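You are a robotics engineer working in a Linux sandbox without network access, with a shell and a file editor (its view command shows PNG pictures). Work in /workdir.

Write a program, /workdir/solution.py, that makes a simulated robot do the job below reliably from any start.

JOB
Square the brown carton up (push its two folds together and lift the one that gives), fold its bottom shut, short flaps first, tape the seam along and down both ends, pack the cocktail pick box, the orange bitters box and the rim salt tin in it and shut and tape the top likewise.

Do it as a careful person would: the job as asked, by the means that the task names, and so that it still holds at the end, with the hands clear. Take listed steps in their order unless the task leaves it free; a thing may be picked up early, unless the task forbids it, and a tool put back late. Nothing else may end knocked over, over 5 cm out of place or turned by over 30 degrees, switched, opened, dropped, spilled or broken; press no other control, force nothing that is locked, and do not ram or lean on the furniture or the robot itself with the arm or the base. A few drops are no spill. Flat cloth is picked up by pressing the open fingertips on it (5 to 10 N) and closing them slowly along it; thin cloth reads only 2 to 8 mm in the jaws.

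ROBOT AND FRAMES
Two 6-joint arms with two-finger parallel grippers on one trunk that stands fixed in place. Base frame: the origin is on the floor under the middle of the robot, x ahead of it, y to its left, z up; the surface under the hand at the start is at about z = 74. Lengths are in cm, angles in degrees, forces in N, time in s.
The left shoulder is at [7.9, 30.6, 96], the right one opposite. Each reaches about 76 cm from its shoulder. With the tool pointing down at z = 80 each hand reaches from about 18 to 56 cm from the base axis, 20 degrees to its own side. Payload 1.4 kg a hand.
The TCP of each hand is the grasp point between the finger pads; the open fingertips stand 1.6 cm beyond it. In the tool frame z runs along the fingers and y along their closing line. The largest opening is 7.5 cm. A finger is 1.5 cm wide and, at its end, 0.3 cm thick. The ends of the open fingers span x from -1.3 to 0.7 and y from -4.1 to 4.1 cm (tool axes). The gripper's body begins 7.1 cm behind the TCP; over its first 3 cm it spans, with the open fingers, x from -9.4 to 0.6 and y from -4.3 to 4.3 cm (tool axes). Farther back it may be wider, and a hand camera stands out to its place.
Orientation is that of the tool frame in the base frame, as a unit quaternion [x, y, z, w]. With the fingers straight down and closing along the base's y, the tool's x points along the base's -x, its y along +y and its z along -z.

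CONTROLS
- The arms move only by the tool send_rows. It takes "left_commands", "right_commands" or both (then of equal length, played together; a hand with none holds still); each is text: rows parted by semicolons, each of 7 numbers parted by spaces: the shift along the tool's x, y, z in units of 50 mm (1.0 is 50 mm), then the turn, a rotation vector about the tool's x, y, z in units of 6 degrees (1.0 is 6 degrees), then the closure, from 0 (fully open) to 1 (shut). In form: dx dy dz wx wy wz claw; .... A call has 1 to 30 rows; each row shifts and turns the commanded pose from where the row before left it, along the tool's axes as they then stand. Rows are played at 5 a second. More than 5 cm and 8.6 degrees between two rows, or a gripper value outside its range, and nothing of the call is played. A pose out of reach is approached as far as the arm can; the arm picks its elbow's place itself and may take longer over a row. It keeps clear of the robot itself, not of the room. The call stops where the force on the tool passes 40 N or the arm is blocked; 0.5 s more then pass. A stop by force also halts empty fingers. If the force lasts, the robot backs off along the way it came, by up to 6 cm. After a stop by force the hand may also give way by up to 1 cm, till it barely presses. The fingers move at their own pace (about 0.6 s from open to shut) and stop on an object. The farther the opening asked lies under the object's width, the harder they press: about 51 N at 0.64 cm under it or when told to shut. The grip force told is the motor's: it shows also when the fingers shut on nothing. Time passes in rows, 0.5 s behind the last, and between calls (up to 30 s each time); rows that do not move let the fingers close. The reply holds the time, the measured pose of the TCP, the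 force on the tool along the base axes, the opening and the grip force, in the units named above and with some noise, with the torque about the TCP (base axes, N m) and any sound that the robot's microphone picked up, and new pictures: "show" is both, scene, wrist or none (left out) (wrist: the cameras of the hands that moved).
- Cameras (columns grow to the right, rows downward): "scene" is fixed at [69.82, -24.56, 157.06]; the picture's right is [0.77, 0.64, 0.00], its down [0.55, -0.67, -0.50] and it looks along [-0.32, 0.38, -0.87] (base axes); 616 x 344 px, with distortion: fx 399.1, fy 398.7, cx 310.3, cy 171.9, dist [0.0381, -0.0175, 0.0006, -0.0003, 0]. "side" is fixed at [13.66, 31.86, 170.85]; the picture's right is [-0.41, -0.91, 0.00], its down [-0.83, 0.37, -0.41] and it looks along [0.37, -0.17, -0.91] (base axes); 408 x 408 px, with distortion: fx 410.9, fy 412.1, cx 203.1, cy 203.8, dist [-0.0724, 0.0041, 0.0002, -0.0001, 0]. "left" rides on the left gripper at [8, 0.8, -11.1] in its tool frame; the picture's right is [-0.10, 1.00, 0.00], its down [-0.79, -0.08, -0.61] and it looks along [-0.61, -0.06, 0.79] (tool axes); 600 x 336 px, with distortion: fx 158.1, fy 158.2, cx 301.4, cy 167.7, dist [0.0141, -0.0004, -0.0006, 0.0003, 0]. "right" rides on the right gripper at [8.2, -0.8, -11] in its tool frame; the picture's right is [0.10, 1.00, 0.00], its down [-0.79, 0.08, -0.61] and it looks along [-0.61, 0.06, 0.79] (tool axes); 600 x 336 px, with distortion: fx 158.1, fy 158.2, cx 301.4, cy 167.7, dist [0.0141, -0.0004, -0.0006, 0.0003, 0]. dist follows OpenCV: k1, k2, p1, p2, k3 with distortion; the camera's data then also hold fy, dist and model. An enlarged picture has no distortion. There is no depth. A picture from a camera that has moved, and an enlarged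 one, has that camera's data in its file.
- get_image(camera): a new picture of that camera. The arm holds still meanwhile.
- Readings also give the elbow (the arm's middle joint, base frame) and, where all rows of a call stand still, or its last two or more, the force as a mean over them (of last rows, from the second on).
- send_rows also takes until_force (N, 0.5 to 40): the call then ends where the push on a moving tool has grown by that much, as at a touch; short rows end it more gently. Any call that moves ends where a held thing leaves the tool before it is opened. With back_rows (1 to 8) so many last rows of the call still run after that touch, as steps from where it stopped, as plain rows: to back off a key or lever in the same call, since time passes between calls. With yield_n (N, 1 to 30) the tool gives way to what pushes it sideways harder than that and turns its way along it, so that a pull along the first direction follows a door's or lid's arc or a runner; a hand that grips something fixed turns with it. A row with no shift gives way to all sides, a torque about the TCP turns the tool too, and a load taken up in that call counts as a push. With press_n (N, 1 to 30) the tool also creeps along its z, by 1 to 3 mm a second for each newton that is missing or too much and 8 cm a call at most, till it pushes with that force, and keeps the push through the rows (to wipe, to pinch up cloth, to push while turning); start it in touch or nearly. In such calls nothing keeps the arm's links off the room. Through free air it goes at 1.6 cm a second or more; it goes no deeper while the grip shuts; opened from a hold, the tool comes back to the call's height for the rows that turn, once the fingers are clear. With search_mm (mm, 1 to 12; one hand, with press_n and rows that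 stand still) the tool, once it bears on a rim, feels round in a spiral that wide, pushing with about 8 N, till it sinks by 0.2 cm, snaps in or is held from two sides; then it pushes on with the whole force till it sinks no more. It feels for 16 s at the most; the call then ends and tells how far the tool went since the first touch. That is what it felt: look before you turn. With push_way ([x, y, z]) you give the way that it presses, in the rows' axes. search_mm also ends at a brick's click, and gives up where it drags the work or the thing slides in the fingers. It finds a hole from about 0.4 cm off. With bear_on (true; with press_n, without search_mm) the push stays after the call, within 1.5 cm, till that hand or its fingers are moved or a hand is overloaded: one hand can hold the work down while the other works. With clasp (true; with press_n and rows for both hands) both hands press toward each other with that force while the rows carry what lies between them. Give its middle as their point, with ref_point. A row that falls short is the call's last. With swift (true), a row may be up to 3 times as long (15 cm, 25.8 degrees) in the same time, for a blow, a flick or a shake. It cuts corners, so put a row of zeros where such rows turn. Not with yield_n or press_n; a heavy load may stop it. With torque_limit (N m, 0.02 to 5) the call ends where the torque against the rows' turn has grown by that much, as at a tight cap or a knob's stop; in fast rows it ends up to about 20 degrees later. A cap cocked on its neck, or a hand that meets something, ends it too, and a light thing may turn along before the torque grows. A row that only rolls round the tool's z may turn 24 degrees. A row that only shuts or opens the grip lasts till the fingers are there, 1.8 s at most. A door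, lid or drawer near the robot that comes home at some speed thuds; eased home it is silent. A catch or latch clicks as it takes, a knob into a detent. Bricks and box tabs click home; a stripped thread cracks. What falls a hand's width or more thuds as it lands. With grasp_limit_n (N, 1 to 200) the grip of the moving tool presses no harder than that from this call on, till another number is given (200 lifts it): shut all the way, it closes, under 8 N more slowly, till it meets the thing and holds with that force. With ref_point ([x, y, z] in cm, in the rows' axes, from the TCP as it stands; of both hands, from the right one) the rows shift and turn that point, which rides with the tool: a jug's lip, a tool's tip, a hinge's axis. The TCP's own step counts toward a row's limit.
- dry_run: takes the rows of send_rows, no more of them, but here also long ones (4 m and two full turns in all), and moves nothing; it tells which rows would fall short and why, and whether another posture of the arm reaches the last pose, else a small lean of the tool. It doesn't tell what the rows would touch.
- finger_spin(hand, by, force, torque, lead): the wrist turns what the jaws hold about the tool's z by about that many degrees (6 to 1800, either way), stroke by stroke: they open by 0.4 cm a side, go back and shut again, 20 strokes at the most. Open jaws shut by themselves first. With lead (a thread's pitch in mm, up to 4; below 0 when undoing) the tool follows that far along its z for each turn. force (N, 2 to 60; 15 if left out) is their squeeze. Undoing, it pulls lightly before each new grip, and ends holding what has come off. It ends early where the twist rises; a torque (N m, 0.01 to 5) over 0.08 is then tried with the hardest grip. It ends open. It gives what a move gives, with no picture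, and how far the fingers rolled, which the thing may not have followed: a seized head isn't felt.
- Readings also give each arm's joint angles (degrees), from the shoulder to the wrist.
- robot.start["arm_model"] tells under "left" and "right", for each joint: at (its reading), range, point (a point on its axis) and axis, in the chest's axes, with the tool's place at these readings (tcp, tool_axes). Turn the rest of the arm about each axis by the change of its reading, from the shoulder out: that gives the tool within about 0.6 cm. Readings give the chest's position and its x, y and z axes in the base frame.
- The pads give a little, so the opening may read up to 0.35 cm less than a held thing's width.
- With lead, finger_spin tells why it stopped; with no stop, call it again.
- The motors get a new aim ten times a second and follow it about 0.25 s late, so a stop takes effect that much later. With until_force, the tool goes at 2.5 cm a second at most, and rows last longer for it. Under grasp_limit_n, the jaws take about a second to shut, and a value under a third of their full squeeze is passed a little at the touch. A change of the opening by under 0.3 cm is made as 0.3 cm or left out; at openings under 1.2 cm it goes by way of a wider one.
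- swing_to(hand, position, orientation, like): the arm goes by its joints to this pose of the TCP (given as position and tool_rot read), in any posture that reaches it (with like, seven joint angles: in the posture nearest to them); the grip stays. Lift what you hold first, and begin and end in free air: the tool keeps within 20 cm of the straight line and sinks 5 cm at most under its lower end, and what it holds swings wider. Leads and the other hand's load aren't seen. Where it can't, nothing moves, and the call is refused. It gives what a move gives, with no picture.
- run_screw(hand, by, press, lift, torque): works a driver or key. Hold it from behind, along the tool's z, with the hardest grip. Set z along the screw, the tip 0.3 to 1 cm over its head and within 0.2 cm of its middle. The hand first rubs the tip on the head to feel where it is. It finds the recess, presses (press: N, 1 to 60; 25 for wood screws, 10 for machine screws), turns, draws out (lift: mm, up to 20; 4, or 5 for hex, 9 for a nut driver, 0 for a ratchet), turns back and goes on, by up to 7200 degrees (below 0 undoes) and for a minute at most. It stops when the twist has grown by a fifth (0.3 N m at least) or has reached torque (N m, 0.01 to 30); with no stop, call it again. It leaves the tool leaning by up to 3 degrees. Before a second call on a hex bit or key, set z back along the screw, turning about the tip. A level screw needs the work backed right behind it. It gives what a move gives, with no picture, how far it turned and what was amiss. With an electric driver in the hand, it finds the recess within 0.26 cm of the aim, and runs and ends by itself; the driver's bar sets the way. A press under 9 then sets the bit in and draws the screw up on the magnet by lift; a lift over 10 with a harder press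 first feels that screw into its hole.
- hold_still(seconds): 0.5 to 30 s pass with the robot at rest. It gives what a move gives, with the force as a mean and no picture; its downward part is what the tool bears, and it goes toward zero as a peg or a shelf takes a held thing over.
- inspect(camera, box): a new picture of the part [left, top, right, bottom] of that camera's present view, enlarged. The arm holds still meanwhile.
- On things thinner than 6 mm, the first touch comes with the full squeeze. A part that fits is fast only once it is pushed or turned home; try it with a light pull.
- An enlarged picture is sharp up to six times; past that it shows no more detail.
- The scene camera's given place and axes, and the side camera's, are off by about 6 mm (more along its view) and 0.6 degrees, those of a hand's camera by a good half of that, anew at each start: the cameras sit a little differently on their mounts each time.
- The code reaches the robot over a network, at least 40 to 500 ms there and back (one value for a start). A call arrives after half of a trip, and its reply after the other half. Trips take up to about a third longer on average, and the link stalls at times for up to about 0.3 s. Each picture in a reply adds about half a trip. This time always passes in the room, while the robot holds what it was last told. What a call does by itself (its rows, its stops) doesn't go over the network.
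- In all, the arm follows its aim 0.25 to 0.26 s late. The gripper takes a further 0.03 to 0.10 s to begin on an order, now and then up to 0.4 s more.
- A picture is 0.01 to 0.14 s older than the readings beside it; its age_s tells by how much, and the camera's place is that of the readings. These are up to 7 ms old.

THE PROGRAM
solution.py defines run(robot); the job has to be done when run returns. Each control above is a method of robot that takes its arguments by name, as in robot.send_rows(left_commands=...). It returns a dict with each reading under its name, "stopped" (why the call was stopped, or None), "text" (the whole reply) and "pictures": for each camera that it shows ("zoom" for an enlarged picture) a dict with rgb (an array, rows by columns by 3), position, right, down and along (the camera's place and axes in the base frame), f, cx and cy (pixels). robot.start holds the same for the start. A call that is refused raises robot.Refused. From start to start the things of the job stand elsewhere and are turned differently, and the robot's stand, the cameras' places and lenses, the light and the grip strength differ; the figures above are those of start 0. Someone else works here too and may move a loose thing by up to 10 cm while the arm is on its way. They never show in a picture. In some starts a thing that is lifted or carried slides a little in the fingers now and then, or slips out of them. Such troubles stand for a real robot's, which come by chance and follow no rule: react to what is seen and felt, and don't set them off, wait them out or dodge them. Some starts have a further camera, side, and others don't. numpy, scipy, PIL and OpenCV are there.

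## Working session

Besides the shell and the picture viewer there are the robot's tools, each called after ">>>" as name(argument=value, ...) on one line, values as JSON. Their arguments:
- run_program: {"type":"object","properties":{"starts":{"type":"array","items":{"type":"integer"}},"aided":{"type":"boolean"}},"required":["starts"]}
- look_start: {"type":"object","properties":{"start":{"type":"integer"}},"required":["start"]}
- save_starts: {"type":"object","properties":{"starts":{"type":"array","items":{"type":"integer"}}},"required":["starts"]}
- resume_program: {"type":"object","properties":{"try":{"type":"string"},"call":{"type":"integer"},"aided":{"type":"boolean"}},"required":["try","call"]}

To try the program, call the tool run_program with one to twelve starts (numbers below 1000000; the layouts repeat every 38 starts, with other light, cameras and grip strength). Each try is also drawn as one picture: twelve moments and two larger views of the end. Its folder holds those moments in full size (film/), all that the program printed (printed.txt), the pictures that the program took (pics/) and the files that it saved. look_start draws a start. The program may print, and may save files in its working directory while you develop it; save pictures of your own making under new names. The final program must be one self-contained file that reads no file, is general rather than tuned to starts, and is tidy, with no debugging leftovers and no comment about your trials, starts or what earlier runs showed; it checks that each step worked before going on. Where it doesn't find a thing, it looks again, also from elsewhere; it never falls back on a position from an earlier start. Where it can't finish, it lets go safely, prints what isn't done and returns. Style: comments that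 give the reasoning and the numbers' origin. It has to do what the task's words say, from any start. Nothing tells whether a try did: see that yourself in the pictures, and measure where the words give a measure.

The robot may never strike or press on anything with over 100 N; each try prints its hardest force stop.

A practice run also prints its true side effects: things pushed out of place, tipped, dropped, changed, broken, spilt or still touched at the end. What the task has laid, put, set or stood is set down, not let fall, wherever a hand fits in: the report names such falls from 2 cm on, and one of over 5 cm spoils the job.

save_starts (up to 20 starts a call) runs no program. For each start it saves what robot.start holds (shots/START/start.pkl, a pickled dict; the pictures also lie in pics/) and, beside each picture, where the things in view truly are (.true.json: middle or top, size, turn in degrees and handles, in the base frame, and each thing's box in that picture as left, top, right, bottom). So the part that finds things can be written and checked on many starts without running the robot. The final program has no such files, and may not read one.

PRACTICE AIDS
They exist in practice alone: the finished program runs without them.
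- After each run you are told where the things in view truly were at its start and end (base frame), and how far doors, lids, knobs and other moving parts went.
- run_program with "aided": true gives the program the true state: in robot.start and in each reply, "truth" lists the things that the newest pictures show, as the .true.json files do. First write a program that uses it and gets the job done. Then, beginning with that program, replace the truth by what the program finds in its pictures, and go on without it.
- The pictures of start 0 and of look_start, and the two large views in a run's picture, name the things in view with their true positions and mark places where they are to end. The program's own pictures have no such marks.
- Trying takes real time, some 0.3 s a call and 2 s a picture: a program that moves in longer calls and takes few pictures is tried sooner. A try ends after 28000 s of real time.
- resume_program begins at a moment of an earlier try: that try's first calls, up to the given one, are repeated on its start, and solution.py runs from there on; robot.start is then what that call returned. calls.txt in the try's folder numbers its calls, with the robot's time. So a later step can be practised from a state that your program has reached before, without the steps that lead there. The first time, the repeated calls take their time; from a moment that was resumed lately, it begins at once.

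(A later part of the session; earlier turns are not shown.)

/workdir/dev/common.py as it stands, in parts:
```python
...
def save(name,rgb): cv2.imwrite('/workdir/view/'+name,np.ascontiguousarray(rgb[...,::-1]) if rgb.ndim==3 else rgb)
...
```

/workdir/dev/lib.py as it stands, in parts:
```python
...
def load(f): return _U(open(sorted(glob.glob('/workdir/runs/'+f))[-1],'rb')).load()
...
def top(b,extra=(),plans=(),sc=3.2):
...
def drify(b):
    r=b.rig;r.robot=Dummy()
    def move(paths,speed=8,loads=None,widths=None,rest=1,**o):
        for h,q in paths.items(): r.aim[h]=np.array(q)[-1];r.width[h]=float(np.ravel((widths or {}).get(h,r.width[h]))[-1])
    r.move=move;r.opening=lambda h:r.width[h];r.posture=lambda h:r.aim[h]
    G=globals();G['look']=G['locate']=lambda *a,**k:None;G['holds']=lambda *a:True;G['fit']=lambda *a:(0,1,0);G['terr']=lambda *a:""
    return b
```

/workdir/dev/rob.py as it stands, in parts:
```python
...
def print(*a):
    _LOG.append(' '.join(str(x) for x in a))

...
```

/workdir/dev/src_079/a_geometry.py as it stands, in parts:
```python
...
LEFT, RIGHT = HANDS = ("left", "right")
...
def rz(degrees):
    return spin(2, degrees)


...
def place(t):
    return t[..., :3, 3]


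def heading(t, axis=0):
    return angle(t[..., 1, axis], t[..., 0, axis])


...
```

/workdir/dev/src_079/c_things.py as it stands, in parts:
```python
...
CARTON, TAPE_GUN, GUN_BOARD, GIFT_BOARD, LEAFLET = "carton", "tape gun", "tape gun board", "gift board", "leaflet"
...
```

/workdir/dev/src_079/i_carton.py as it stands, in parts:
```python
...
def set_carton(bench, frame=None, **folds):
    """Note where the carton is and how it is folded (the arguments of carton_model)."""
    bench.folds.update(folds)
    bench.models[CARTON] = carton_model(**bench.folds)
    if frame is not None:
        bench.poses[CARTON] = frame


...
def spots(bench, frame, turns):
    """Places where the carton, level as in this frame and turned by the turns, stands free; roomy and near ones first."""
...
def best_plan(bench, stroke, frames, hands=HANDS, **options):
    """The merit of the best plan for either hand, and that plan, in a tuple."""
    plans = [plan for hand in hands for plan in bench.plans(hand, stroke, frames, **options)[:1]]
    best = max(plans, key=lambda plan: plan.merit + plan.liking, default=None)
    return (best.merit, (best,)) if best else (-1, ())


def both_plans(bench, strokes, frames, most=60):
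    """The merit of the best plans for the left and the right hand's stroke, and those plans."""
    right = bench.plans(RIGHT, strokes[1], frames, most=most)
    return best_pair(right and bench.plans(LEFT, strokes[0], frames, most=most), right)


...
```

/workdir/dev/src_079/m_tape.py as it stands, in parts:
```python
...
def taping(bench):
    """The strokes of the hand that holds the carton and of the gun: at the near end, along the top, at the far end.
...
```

```bash
cd /workdir/dev && cat ../src/e_paths.py | tail -62; cat t42.py; sed -n '60,$p' lib.py; cat t21.py; python3 keep.py | tail -2
```

```text
    np.sqrt(np.abs(apart, out=apart), out=apart)
    apart -= np.float32(radii_a[:, None] + radii_b)
    return apart.min((-1, -2))


def own_gap(body, balls):
    """The room between an arm's far end and the trunk, the other shoulder, its own upper arm and its forearm."""
    def part(inner, outer):
        mine = (body.part >= inner) & (body.part <= outer)
        return balls[..., mine, :], body.radii[mine]

    far, radii = part(2, 8)
    return np.minimum.reduce([(gaps(far, TRUNK + SHOULDER[OTHER[body.arm.hand]]) - radii).min(-1) - .4, gap_between(*part(0, 1), *part(3, 8)) - 1.6,
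                              gap_between(*part(2, 2), *part(5, 8)) + 1.5])


def stride(a, b, degrees=2.):
    return np.linspace(a, b, 2 + int(np.abs((b - a) * (1, 1, 1, .6, .6, .5)).max() / degrees))


def route(start, goal, room, wanted, random):
    """A list of postures from start to goal along which room(q) keeps up to what is wanted.

    Two random trees are grown toward each other, and the path is then shortened.
    """
    ends = np.array([start, goal])
    at_ends = np.minimum(room(ends), wanted) - .15

    def free(a, b):
        """The part of the straight way from a to b that is free. Near a tight end, less room will do."""
        q = stride(a, b)
        need = np.minimum(wanted, (at_ends + .08 * np.maximum(norm(q[:, None] - ends) - 4, 0)).min(1))
        blocked = np.flatnonzero(room(q) < need)
        return (q[max(blocked[0] - 2, 0)], False) if len(blocked) else (b, True)

    def grow(tree, target):
        branch = min(tree, key=lambda branch: norm(branch[-1] - target))
        reached, arrived = free(branch[-1], target)
        if arrived or norm(reached - branch[-1]) > 3:
            tree.append(branch + [reached])
        return arrived

    trees = [[start]], [[goal]]
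    for turn in range(500):
        mine, other = trees[::-1] if turn % 2 else trees
        if turn:
            near = mine[random.integers(len(mine))][-1]
            grow(mine, np.clip(near + random.normal(0, 25, 6) - (0, 10, 10, 0, 0, 0), LOW + 9, HIGH - 9))
        if grow(other, mine[-1][-1]):
            break
    else:
        return None
    path = trees[0][-1] + trees[1][-1][-2::-1]
    for _ in range(40 * (len(path) > 2)):
        if len(path) > 2:
            i, j = sorted(random.choice(len(path) - 1, 2, replace=False))
            a, b = [path[k] + random.random() * (path[k + 1] - path[k]) for k in (i, j)]
            if free(path[i], path[j + 1])[1]:
                path[i + 1:j + 1] = []
            elif free(a, b)[1]:
                path[i + 1:j + 1] = [a, b]
    return path
from lib import *
ims=[]
for n in map(int,sys.argv[1:]):
    b=dry(n);im=top(b,sc=2.6);cv2.putText(im,str(n),(5,20),0,.7,(0,0,0),2);ims.append(im)
save('p.png',grid(ims,4))
    G=globals();G['look']=lambda *a,**k:None;G['locate']=G['feel_gun']=G['look'];G['holds']=lambda *a:True
    return b
def top(b,extra=(),plans=(),sc=3.2):
    im=np.full((int(130*sc),int(160*sc),3),255,np.uint8)
    P=lambda p:np.int32(np.stack([(80-p[...,1])*sc,(105-p[...,0])*sc],-1))
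    def draw(model,c):
        for sh,t in model:
            if sh.round: pts=np.array([(sh.half[0]*cos(a),sh.half[0]*sin(a),z*sh.half[2]) for a in range(0,360,20) for z in (-1,1)])
            else: pts=np.array(list(itertools.product((-1,1),repeat=3)))*sh.half
            cv2.polylines(im,[cv2.convexHull(P(at(t,pts)))],True,c,1)
    draw(TRUNK,(0,0,0));draw(b.walls,(0,0,255));draw(b.off_table,(0,160,0));draw(b.solids(),(180,100,0));draw(extra,(255,0,0))
    for pl in plans:
        for p,r in zip(pl.balls[len(pl.balls)//2],pl.radii): cv2.circle(im,tuple(P(p).tolist()),int(r*sc),(120,120,120),1)
    for h in HANDS: cv2.circle(im,tuple(P(MOUNT[h]).tolist()),4,(0,0,0),-1)
    return im
def ctruth(): return ''
def why(b,hand,q):
    body,o=b.body(hand),b.body(OTHER[hand]);B=body.balls(q);d={k:moved(t,b.models[k]) for k,t in b.poses.items()};d.update(walls=b.walls,table=TABLE_TOP,ceil=CEILING)
    r={k:(gaps(B,m)-body.radii)[body.part>0].min() for k,m in d.items()};r['own']=own_gap(body,B)+1;r['other']=gap_between(B,body.radii,o.balls(b.rig.aim[o.arm.hand]),o.radii)
    return np.int32(q),{k:round(float(v),1) for k,v in r.items() if v<4}
_go=Bench.go
def go_(s,hand,goal,*a,**k):
    try: _go(s,hand,goal,*a,**k)
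    except Trouble:
        print(hand,'from',*why(s,hand,s.rig.aim[hand]),'to',*why(s,hand,goal));raise
Bench.go=go_
def drify(b):
    r=b.rig;r.robot=Dummy()
    def move(paths,speed=8,loads=None,widths=None,rest=1,**o):
        for h,q in paths.items(): r.aim[h]=np.array(q)[-1];r.width[h]=float(np.ravel((widths or {}).get(h,r.width[h]))[-1])
    r.move=move;r.opening=lambda h:r.width[h];r.posture=lambda h:r.aim[h]
    G=globals();G['look']=G['locate']=lambda *a,**k:None;G['holds']=lambda *a:True;G['fit']=lambda *a:(0,1,0);G['terr']=lambda *a:""
    return b
from lib import *
import lib,re,traceback
Bench.follow=lambda s,p,part:s.play(p,part)
def lk(b,flaps=(),skew=1,alternatives=()):
    if flaps: set_carton(b,upper=alternatives[0]['upper'])
N=[int(a) for a in sys.argv[2:]] or ALL[int(sys.argv[1])::2]
lib.where=lambda:''
for n in N:
    b=drify(dry(n));lib.look=lk;t0=time.time();L=[];lib.note=lambda *a:L.append(' '.join('%.2f'%x if isinstance(x,float) else str(x) for x in a if not isinstance(x,list)))
    b.rig.heard="rip";lib.rolled=lambda b,p,s:(b.play(p,s),True)[1];lib.shows_tape=lambda *a:True
    def sq(b):
        slide_clear(b);p=begin(b,lambda f:squeezing(b,f),'square');b.play(p);set_carton(b,opened(b,b.poses[CARTON],90),opening=90)
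    try:
        for i,(what,f) in list(enumerate(JOB))[1:int(os.environ.get('Q',99))]:
            (sq if i==1 else f)(b);L.append('<%d %.0fs>'%(i,time.time()-t0))
    except Trouble as e:
        L.append('T'+str(e).upper()+' '+'<'.join(f.name for f in traceback.extract_tb(sys.exc_info()[2])[:0:-1]));save(f'dry{n}.png',top(b))
    s='|'.join(x for x in L if x)
    if os.environ.get('V')=='1': s='|'.join(x for x in L if x[:1] in('<','T') or x[:3] in('pos','fet','sli'))
    if not os.environ.get('V'):
        M=[x for x in L if re.fullmatch(r'[a-z ]+ 0\.[23]\d',x)]
        s='carries %d fetches %d'%(s.count('carry'),s.count('fetch'))+' '+'|'.join(M)+(' s%d '%i+L[-1] if L[-1][0]=='T' else '')
    s=re.sub(r'(\d\.\d\d)\d+',r'\1',s)
    print(n,re.sub(r'array|np.float64|[\[\](),]| it\b|tape (?=g)|ition|\.(?=[ ,\]])',"",s).replace('1.00','1').replace(' 0.',' .').replace('  ',' '),'%.0fs'%(time.time()-t0),flush=True)
25 
```

```bash
cd /workdir/dev && cat > t51.py <<'EOF'
from lib import *
import lib
b=drify(load('079_start66/cp_s9_*.pkl'));lib.note=lambda *a:None
near_end,top_,far_end=taping(b);F=b.poses[CARTON];t0=time.time()
S=np.array(list(spots(b,F,range(-90,90,10))));print(len(S));out=[]
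for f in S:
  for g in (f,f@rz(180)):
    m=[]
    for s in (far_end[1],near_end[1],top_):
        m.append(best_plan(b,s,g,[RIGHT])[0])
        if m[-1]<0: break
    if m[-1]<0: continue
    m+=[best_plan(b,near_end[0],g,[LEFT])[0],both_plans(b,near_end,g)[0],best_plan(b,far_end[0],g,[LEFT],most=None)[0],both_plans(b,far_end,g,None)[0]]
    out.append((min(m),place(g)[:2],round(heading(g,1)),np.array(m),g))
print(len(out),time.time()-t0,(np.array([o[3] for o in out])>0).sum(0))
out.sort(key=lambda o:-o[0])
for o in out[:12]: print(*o[1:4])
g=out[0][4];set_carton(b,g);save('p.png',top(b,plans=both_plans(b,far_end,g,None)[1],sc=4))
EOF
python3 t51.py
```

```text
4366
481 21.229278802871704 [481 481 481  75  75 249  22]
[ 42.5 -30. ] 66 [1.   0.29 1.   0.56 0.29 1.   0.21]
[ 41. -24.] 96 [ 1.  1.  1.  1.  1.  1. -1.]
[ 41. -21.] 106 [ 0.97  1.    1.    1.    1.    1.   -1.  ]
[ 44. -24.] 106 [ 0.54  1.    1.    1.    1.    1.   -1.  ]
[ 41. -21.] 96 [ 1.  1.  1.  1.  1.  1. -1.]
[ 41. -30.] 86 [ 1.  1.  1.  1.  1.  1. -1.]
[ 41. -24.] 76 [ 1.    0.27  1.    1.    0.27  1.   -1.  ]
[ 44. -27.] 96 [ 1.  1.  1.  1.  1.  1. -1.]
[ 44. -21.] 106 [ 1.  1.  1.  1.  1.  1. -1.]
[ 44. -30.] 96 [ 0.55  1.    1.    1.    1.    1.   -1.  ]
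[ 44. -30.] 86 [ 1.  1.  1.  1.  1.  1. -1.]
[ 44. -33.] 86 [ 1.    1.    1.    0.56  0.56  1.   -1.  ]
```

View /workdir/view/p.png

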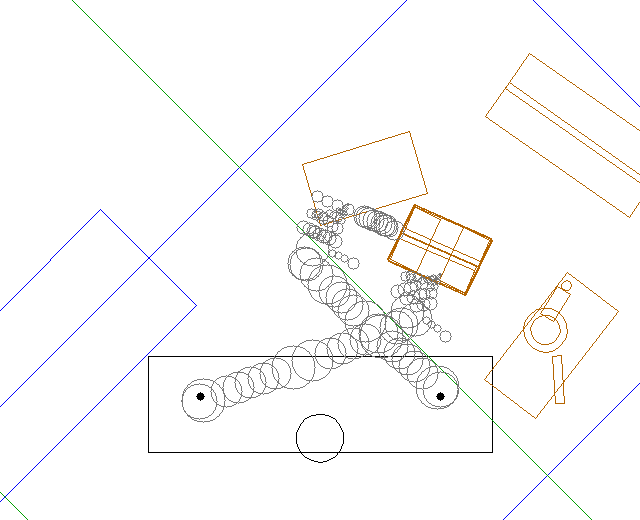

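```bash
cd /workdir/dev && ./W 079_start60 300 569 | grep -vE "locate|take|look" | sed 's/heard //' | tr '\n' ';' | cut -c1-2500; echo; for r in ../runs/079_*; do echo -n "$(basename $r): "; ./G $(basename $r) 200 | grep -E "\[(True|False)|ratio" | sed -E 's/\|C.*//; s/np.float32//g; s/rue|alse|tape ratio|[][(),]//g' | tr '\n' ';'; echo; done; ./G 079_start41 250 | grep -E "BLOCK|MISHAP" | cut -c1-100,160-250
```

```text
306 tape it 0.69 ;317 rip;318 rip, rip;321 rip, rip, rip;322 rip, rip, rip, rip;323 rip, rip;328 rip;328 [True, True, True, True] |C 46.0 1.9 86.6 y -28.0 t 90 W 88;329 snap;342 tape ratio [np.float32(1.75), np.float32(1.83)];350 tape it 0.69 ;360 rip;362 rip;363 [False, True] [-3.7 1.2 0.1];364 rip;365 rip, snap;376 tape ratio [np.float32(1.75), np.float32(1.85)];384 tape it 0.69 ;393 rip;394 rip, rip;395 rip;396 rip;399 rip, rip, rip;400 rip, rip, rip;401 rip, rip, rip;406 rip;406 [True, True, True, True] |C 46.2 1.6 86.6 y -27.0 t 90 W 88;407 snap;420 tape ratio [np.float32(1.74), np.float32(1.83)];420 MISHAP Trouble('the tape does not stick') tape_seam:2256;437 tape it 0.69 ;447 rip;449 snap, rip;450 rip;450 [False, False] [-0.8 0.4 0.6];451 rip, rip;452 rip, snap;463 tape ratio [np.float32(1.76), np.float32(1.82)];471 tape it 0.53 ;480 rip;481 rip;482 rip;483 rip;486 rip, rip, rip;487 rip, rip, rip;488 rip, rip, rip;493 rip;493 [True, True, True, True] |C 46.5 1.5 86.6 y -27.0 t 90 W 87;494 snap;507 tape ratio [np.float32(1.73), np.float32(1.80)];507 position 0.33 0.74 (([50., 6.]), 63, 63);507 carry it 1.00 ;515 |C 46.8 1.7 86.6 y -26.0 t 90 W 87;516 |C 46.1 -0.7 87.7 y -26.0 t 90 W 87;532 tape it 0.74 ;542 rip;543 rip;544 rip, rip;548 rip, rip, rip;549 rip, rip, rip;550 rip, rip, rip;555 rip, rip;555 [True, True, True, True] |C 46.0 -1.2 86.6 y -26.0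 t 90 W 87;556 rip, snap;569 tape ratio [np.float32(1.70), np.float32(1.75)];569 == s4 turn it over 1942s cpu 49;569 position -1 1 (([50., 6.]), 45, 65);569 carry it 1.00 ;

079_start41: 417 T T T T ;432  1.71 1.59;900 T T T T ;914  1.35 1.90;
079_start54: 368 T T T T ;382  1.93 1.87;710 T T T T ;724  1.48 1.72;
079_start55: 486 T T T T ;500  1.80 1.70;785 T T T T ;799  1.66 1.69;
079_start57: 
079_start60: 328 T T T T ;342  1.75 1.83;363 F T -3.7 1.2 0.1;376  1.75 1.85;406 T T T T ;420  1.74 1.83;450 F F -0.8 0.4 0.6;463  1.76 1.82;493 T T T T ;507  1.73 1.80;555 T T T T ;569  1.70 1.75;910 T T T T ;928  1.97 1.81;
079_start62: 370 T T T T ;384  1.90 1.99;
079_start63: 398 T T T T ;412  1.56 1.58;442 T T T T ;456  1.57 1.57;798 T T T T ;812  1.68 1.55;
079_start66: 397 T T T T ;412  1.61 1.84;442 T T T T ;457  1.63 1.83;
079_start69: 321 T T T T ;335  1.73 1.81;632 T T T T ;646  1.89 1.90;
079_start70: 393 T T T T ;407  1.63 1.86;706 T T T T ;720  1.83 1.96;
079_start72: 349 T T T T ;363  1.45 1.72;
079_start75: 331 T T T T ;345  2.09 1.87;
305 BLOCKED the left hand is held back |C 27.6 -14.2 88.7 y -120.0 t 100 W 88 b 91 92 19 52 t 0 - 1 
562 MISHAP Trouble('the fingers have missed the orange bitters box') take:2031 < transfer:2087 < wit
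577 MISHAP Trouble('the fingers have missed the orange bitters box') take:2031 < transfer:2087 < wit
751 BLOCKED stopped in row 5 (right hand): the force on the tool passed its limit at 48 N (the readi measured one |C 42.1 -18.1 79.2 y -73.0 t 90 W 88 b - 90 90 - t 90 90 3 90
767 BLOCKED stopped in row 5 (right hand): the force on the tool passed its limit at 49 N (the readi measured one |C 42.5 -18.0 79.2 y -73.0 t 90 W 88 b - 90 90 - t 90 90 3 90
782 BLOCKED stopped in row 5 (right hand): the force on the tool passed its limit at 57 N (the readi measured one |C 43.3 -17.6 79.2 y -73.0 t 90 W 88 b - 90 90 - t 89 90 3 85
798 BLOCKED stopped in row 6 (right hand): the force on the tool passed its limit at 46 N (the readi measured one |C 44.3 -17.3 79.2 y -73.0 t 90 W 88 b - 90 90 - t 90 90 4 90
816 BLOCKED stopped in row 7 (right hand): the force on the tool passed its limit at 50 N (the readi measured one |C 45.1 -17.1 79.2 y -73.0 t 90 W 88 b - 90 90 - t 90 90 4 89
824 MISHAP Trouble('a flap does not stay folded') fold_shut:1927
```

```bash
cd /workdir/dev && cat R; ./R 079_start60 s4 322 330; ./R 079_start63 s4 392 400;  ./R 079_start63 s4 441 444; ./R 079_start66 s4 396 399; ./V 079_start60 339-342 15 1
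```

```text
#!/usr/bin/env python3
"""R run checkpoint from to: roller (seam frame of the true carton), nose lean, left tip"""
import sys;sys.path.insert(0,'/workdir/dev')
from lib import *
calls,_=pickle.load(open(sorted(glob.glob('/workdir/runs/'+sys.argv[1]+'*/calls.pkl'))[-1],'rb'));b=load(sys.argv[1]+'*/end.pkl')
np.set_printoptions(precision=1);K=(b if sys.argv[2]=='end' else load(sys.argv[1]+'*/cp_'+sys.argv[2]+'_*')).poses[CARTON];S=None
for n,k,r in calls:
    if k!='send_rows' or not int(sys.argv[3])<=n<=int(sys.argv[4]): continue
    b.rig.reply=r;G=b.rig.tool(RIGHT)@inv(GUN_GRASP)
    if S is None: S=K@SEAM if at(inv(K@SEAM)@G,ROLLER)[0]<0 else K@rz(180)@SEAM
    T={t['name']:t for t in r.get('truth',[])};g=T.get('red tape gun',{});c=T.get('brown carton',{});L=inv(S)@G
    print(n,at(L,ROLLER),'lean %.0f'%angle(L[0,0],-L[2,0]),np.int32(r['right_ft_force']@S[:3,:3]),'L',at(inv(S)@b.rig.tool(LEFT),TIP),np.int32(r['left_ft_force']@S[:3,:3]),'gun',(g['centre']-place(G))@S[:3,:3] if g else '',g.get('tilt'),'C',*c.get('centre',[]),r.get('heard',''))
322 [-5.8  3.6  0.2] lean 50 [0 0 4] L [-33.9  21.6  11. ] [1 1 1] gun [-0.  -0.2  0.8] 90 C 46.0 2.5 86.6 rip, rip, rip, rip
323 [-9.3  3.1  0.4] lean 63 [1 0 1] L [-33.9  21.6  11. ] [0 0 1] gun [-0.1 -0.3  0.6] 89 C 46.0 2.5 86.6 rip, rip
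324 [-9.3  3.1  0.4] lean 63 [0 0 1] L [-34.   21.5  10.9] [0 1 1] gun [-0.1 -0.3  0.6] 89 C 46.0 2.5 86.6 
325 [-9.1  3.   0.4] lean 56 [0 0 2] L [-34.   21.5  10.9] [0 0 0] gun [-0.4 -0.2  0.7] 89 C 46.0 2.5 86.6 
326 [-9.1  3.   0.4] lean 56 [0 2 1] L [-3.6  8.1  2.9] [-2  0  0] gun [-0.4 -0.1  0.6] 89 C 46.0 2.5 86.6 
327 [-9.1  3.   0.4] lean 56 [-1  2  2] L [-4.3  7.7 -0.3] [-5  2 22] gun [-0.4 -0.3  0.6] 89 C 45.8 2.1 86.6 
328 [-12.4   4.2  -0.2] lean 58 [-4  0  1] L [-4.1  7.6 -0.1] [-4  0 20] gun [-0.8 -0.2  0.6] 94 C 46.0 1.9 86.6 rip
329 [-15.7   4.2  -4.8] lean 27 [ 0  1 -4] L [-4.   7.7 -0.1] [-3  1 21] gun [-0.1 -0.2  0.5] 91 C 46.1 1.9 86.6 snap
330 [-16.5   4.1  -5. ] lean 27 [ 0  0 -4] L [-4.   7.6 -0.1] [-3  0 20] gun [ 0.  -0.3  0.5] 91 C 46.1 1.9 86.6 
392 [-3.7  0.5  0.5] lean 42 [ 0 -3  4] L [-17.5  20.7  11.1] [1 0 0] gun [-0.   0.6  0.7] 91 C 43.3 16.8 86.6 rip, rip, rip
393 [-8.  -0.3  0.7] lean 63 [0 0 3] L [-17.5  20.7  11.1] [ 0  0 -1] gun [-0.2  0.7  0.3] 90 C 43.3 16.8 86.6 rip, rip, rip
394 [-8.  -0.3  0.7] lean 63 [1 0 2] L [-17.5  20.7  11.1] [1 0 0] gun [-0.2  0.7  0.3] 90 C 43.3 16.8 86.6 
395 [-7.9 -0.3  0.6] lean 56 [0 0 2] L [-17.5  20.7  11.1] [0 0 1] gun [-0.2  0.6  0.4] 90 C 43.3 16.8 86.6 
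396 [-8.  -0.3  0.6] lean 56 [ 0 -1  2] L [-1.9  0.   2.6] [-3 -1 -1] gun [-0.2  0.6  0.4] 90 C 43.3 16.8 86.6 
397 [-8.  -0.3  0.6] lean 56 [1 0 1] L [-1.9  0.5 -0.2] [ 0  2 21] gun [-0.2  0.6  0.4] 90 C 43.1 16.3 86.6 
398 [-11.3  -0.   -2. ] lean 57 [-3  0 -2] L [-1.9  0.4 -0.2] [ 1  1 20] gun [-0.8  0.7  0.3] 91 C 43.1 16.2 86.6 rip, rip
399 [-12.3   0.2  -4.9] lean 27 [-2 -2 -5] L [-1.9  0.4 -0.2] [ 0  1 20] gun [-0.5  0.7  0.2] 92 C 43.1 16.2 86.6 snap
400 [-15.2   0.2  -5.2] lean 26 [ 0  0 -4] L [-1.9  0.4 -0.2] [ 0  1 20] gun [-0.2  0.6  0.3] 91 C 43.1 16.2 86.6 
441 [-7.6 -0.3  0.6] lean 56 [0 0 2] L [-1.8  0.1 -0.2] [ 1  2 22] gun [-0.3  0.4  0.4] 89 C 43.0 16.1 86.6 
442 [-11.4   0.   -2. ] lean 56 [-4  0 -1] L [-1.8  0.  -0.2] [ 0  3 21] gun [-0.9  0.5  0.2] 90 C 43.0 16.0 86.6 rip, rip
443 [-12.3   0.4  -5. ] lean 27 [-1  0 -6] L [-1.8  0.  -0.2] [ 0  2 21] gun [-0.5  0.4  0.3] 90 C 43.0 16.0 86.6 rip, snap
444 [-15.2   0.4  -5.3] lean 26 [ 1  0 -3] L [-1.8  0.  -0.2] [ 0  1 21] gun [-0.2  0.4  0.3] 90 C 43.0 16.0 86.6 
396 [-8.7  0.3  0.9] lean 63 [1 0 3] L [-7.5  5.5 -0.2] [-8  2 22] gun [-0.6 -0.   0. ] 90 C 50.2 -22.8 86.6 
397 [-11.8   0.7   0.1] lean 69 [-7  0  4] L [-7.1  5.5 -0.2] [-1  3 19] gun [-1.  -0.1  0.2] 92 C 50.4 -23.1 86.6 rip
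398 [-12.    1.8  -3.2] lean 52 [-3  0 -4] L [-6.8  5.7 -0.2] [-1  1 18] gun [-0.9 -0.1  0.1] 92 C 50.8 -23.2 86.6 
399 [-13.6   0.1  -5.4] lean 28 [ 0  0 -6] L [-6.8  5.7 -0.2] [-2  0 19] gun [-0.6 -0.2 -0.2] 87 C 50.7 -23.3 86.6 snap
```

View /workdir/view/p.png

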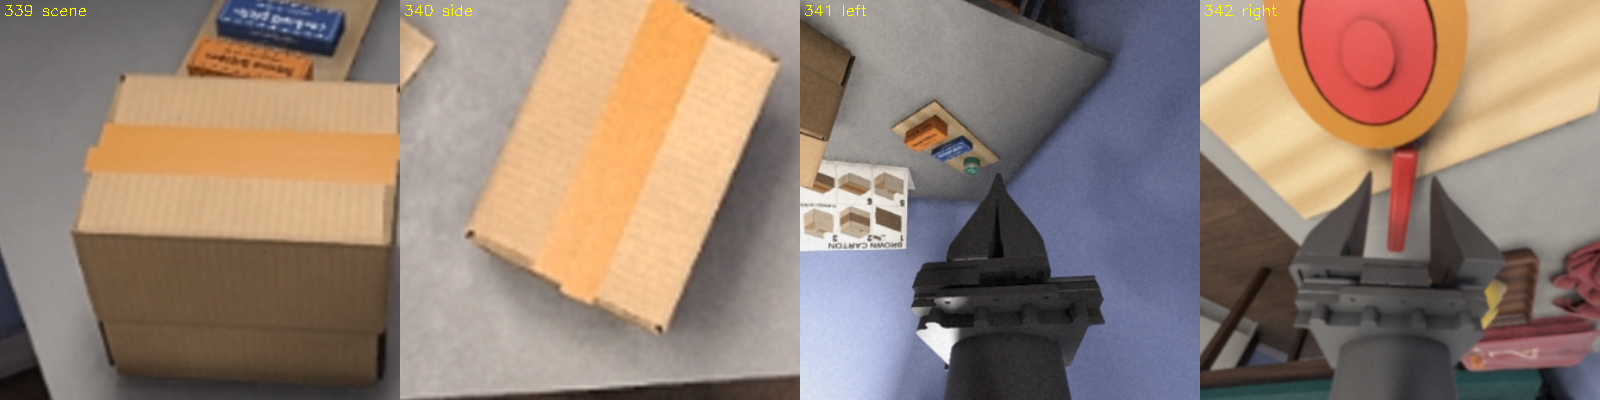

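```bash
cd /workdir/dev && grep -n "^def \|^class " ../src/h_survey.py ../src/d_seeing.py; awk '/^def viewpoints/,/^def calibrate/' ../src/h_survey.py | head -5; awk '/^def tour/{p=1} p&&/^def /&&!/^def tour/{exit} p' ../src/h_survey.py;  awk '/^class View/{p=1} p&&/^(def|class) /&&!/^class View/{exit} p' ../src/d_seeing.py; sed -n 1,32p ../src/h_survey.py
```

```text
../src/h_survey.py:8:def lookouts(bench, hand, middle, count):
../src/h_survey.py:26:def tour(bench, hand, middle, count):
../src/h_survey.py:35:def aligned(view, flat):
../src/h_survey.py:50:def adjust(bench, outlines, names, scales):
../src/h_survey.py:88:def refine(bench, views, reaches):
../src/h_survey.py:98:def edge_points(model):
../src/h_survey.py:102:def top_view(views, points):
../src/h_survey.py:110:def find_room(bench, views, free):
../src/h_survey.py:146:def find_things(bench, views):
../src/h_survey.py:167:def find_flat(bench):
../src/h_survey.py:183:def survey(bench):
../src/d_seeing.py:5:class View:
../src/d_seeing.py:61:def hand_eye(arm, read, told):
../src/d_seeing.py:66:def first_hit(eye, rays, model):
../src/d_seeing.py:73:def likeness(chroma, colour):
../src/d_seeing.py:79:class Outline:
../src/d_seeing.py:143:def solve(misses, x, spread, scale, noise=.15):
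../src/d_seeing.py:154:def fit(build, spread, views, others=(), reaches=(1.5, .8, .4, .3)):
../src/d_seeing.py:172:def ground(middle, radius, height):
../src/d_seeing.py:178:def chart(views, points, colour, others=()):
../src/d_seeing.py:187:def guesses(model, views, middle, radius, turns, others=(), count=4):
../src/d_seeing.py:211:def slid(t, x):
../src/d_seeing.py:216:def find(model, views, middle, radius, turns, others=()):
def tour(bench, hand, middle, count):
    views, postures = [], lookouts(bench, hand, middle, count)
    while postures:
        bench.go(hand, postures.pop(norm(postures - bench.rig.aim[hand]).argmin()))
        views.append(bench.rig.view(hand))
    bench.go(hand, PARKED)
    return views


class View:
    """A picture, the camera's pose as told and as found (eye), and how the robot stood."""

    def __init__(self, camera, picture, stance):
        self.camera, self.stance = camera, stance
        self.rgb = np.array(picture["rgb"], np.float32)
        # Where the red is burnt out, it is restored as for brown: as far over green as that is over blue.
        red, green, blue = self.rgb.transpose(2, 0, 1)
        red += np.clip((red - 240) / 10, 0, 1) * np.maximum(2 * green - blue - red, 0)
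        soft = cv2.GaussianBlur(self.rgb, (0, 0), .8) + 6
        self.chroma = -1.5 * np.diff(soft) / soft.sum(-1, keepdims=True)
        axes = np.column_stack([picture[k] for k in ("right", "down", "along")])
        self.eye = self.told = pose(picture["position"], Rotation.from_matrix(axes).as_matrix())
        self.focus = vec(picture["f"], picture.get("fy", picture["f"]))
        self.centre = vec(picture["cx"], picture["cy"]) - .5  # counted from the first pixel's middle
        self.lens = picture.get("dist", [0] * 5)
        self.balls = self.radii = None

    def settle(self, arms, seats):
        """Place the camera and the robot's balls by a calibration."""
        if self.camera in HANDS:
            self.eye = hand_eye(arms[self.camera], self.stance[self.camera][0], self.told)
        else:
            self.eye = self.told @ nudge(seats[self.camera])
        balls = np.concatenate([Body(arms[hand], width).balls(read + arms[hand].misreading(read))
                                for hand, (read, width) in self.stance.items()])
        radii = np.tile(RADII, 2)
        away = norm(balls - place(self.eye)) > radii + 2.5  # the rest is this very camera's housing
        self.balls, self.radii = balls[away], radii[away] + .3
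        return self

    def project(self, points, eye=None):
        eye = self.eye if eye is None else eye
        local = (points - place(eye)) @ eye[:3, :3]
        depth = np.maximum(local[..., 2], .25 * norm(local[..., :2]) + 1e-6)  # behind: off the picture
        x, y = local[..., 0] / depth, local[..., 1] / depth
        k1, k2, p1, p2, k3 = self.lens
        r = np.minimum(x * x + y * y, 1.3 * dot(self.centre, self.centre) / self.focus[0] ** 2)
        scale = 1 + r * (k1 + r * (k2 + r * k3)) + 2 * (p1 * y + p2 * x)
        return self.centre + self.focus * np.stack([x * scale + p2 * r, y * scale + p1 * r], -1)

    def read(self, image, pixels):
        """The image at a table of pixels."""
        return cv2.remap(image, pixels.astype(np.float32), None, cv2.INTER_LINEAR, borderMode=cv2.BORDER_REPLICATE)

    def shows(self, points, others=()):
        """Which of the points are in the picture, and behind neither the robot nor the others."""
        pixels, eye = self.project(points), place(self.eye)
        seen = ((pixels > 3) & (pixels < vec(*self.rgb.shape[1::-1]) - 4)).all(-1)
        rays, balls = points[seen] - eye, self.balls - eye
        along = (unit(rays) @ balls.T).astype(np.float32)
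        hidden = ((along > np.sqrt(dot(balls, balls) - self.radii ** 2)) & (along < norm(rays)[:, None])).any(1)
        seen[seen] = ~hidden & (first_hit(eye, rays, TRUNK + list(others)) > 1)
        return seen




# ---------------------------------------------------------------- the survey

CAMERA = shift(8, 0, -11) @ ry(-37.5) @ rz(90)  # a hand's camera in the tool's frame


def lookouts(bench, hand, middle, count):
    """Postures, as unlike each other as may be, in which the hand's camera looks down at the middle."""
    rig = bench.rig
    q = bench.random.uniform(LOW + 12, HIGH - 12, (200000, 6))
    q[:, 0] = angle(*(middle - MOUNT[hand])[1::-1]) + q[:, 0] / 3
    eyes = rig.arms[hand].tool(q) @ CAMERA
    x, y, z = at(inv(eyes), middle).T
    # The fingers fill the lower half of the picture.
    aimed = (np.abs(x) < .7 * z) & (np.abs(y + .45 * z) < .22 * z) & (z > 23) & (z < 45)
    sights = place(eyes) - middle
    q = q[aimed & (unit(sights)[:, 2] > .65) & (gaps(middle + sights / 4, TRUNK) > 3)]
    q = q[bench.room(hand)(q) > 3.5]
    chosen = list(q[:1])
    while len(chosen) < min(count, len(q)):
        chosen.append(q[norm((q[:, None] - chosen) / q.std(0)).min(1).argmax()])
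    return chosen


def tour(bench, hand, middle, count):
    views, postures = [], lookouts(bench, hand, middle, count)
    while postures:
        bench.go(hand, postures.pop(norm(postures - bench.rig.aim[hand]).argmin()))
        views.append(bench.rig.view(hand))
    bench.go(hand, PARKED)
    return views
```

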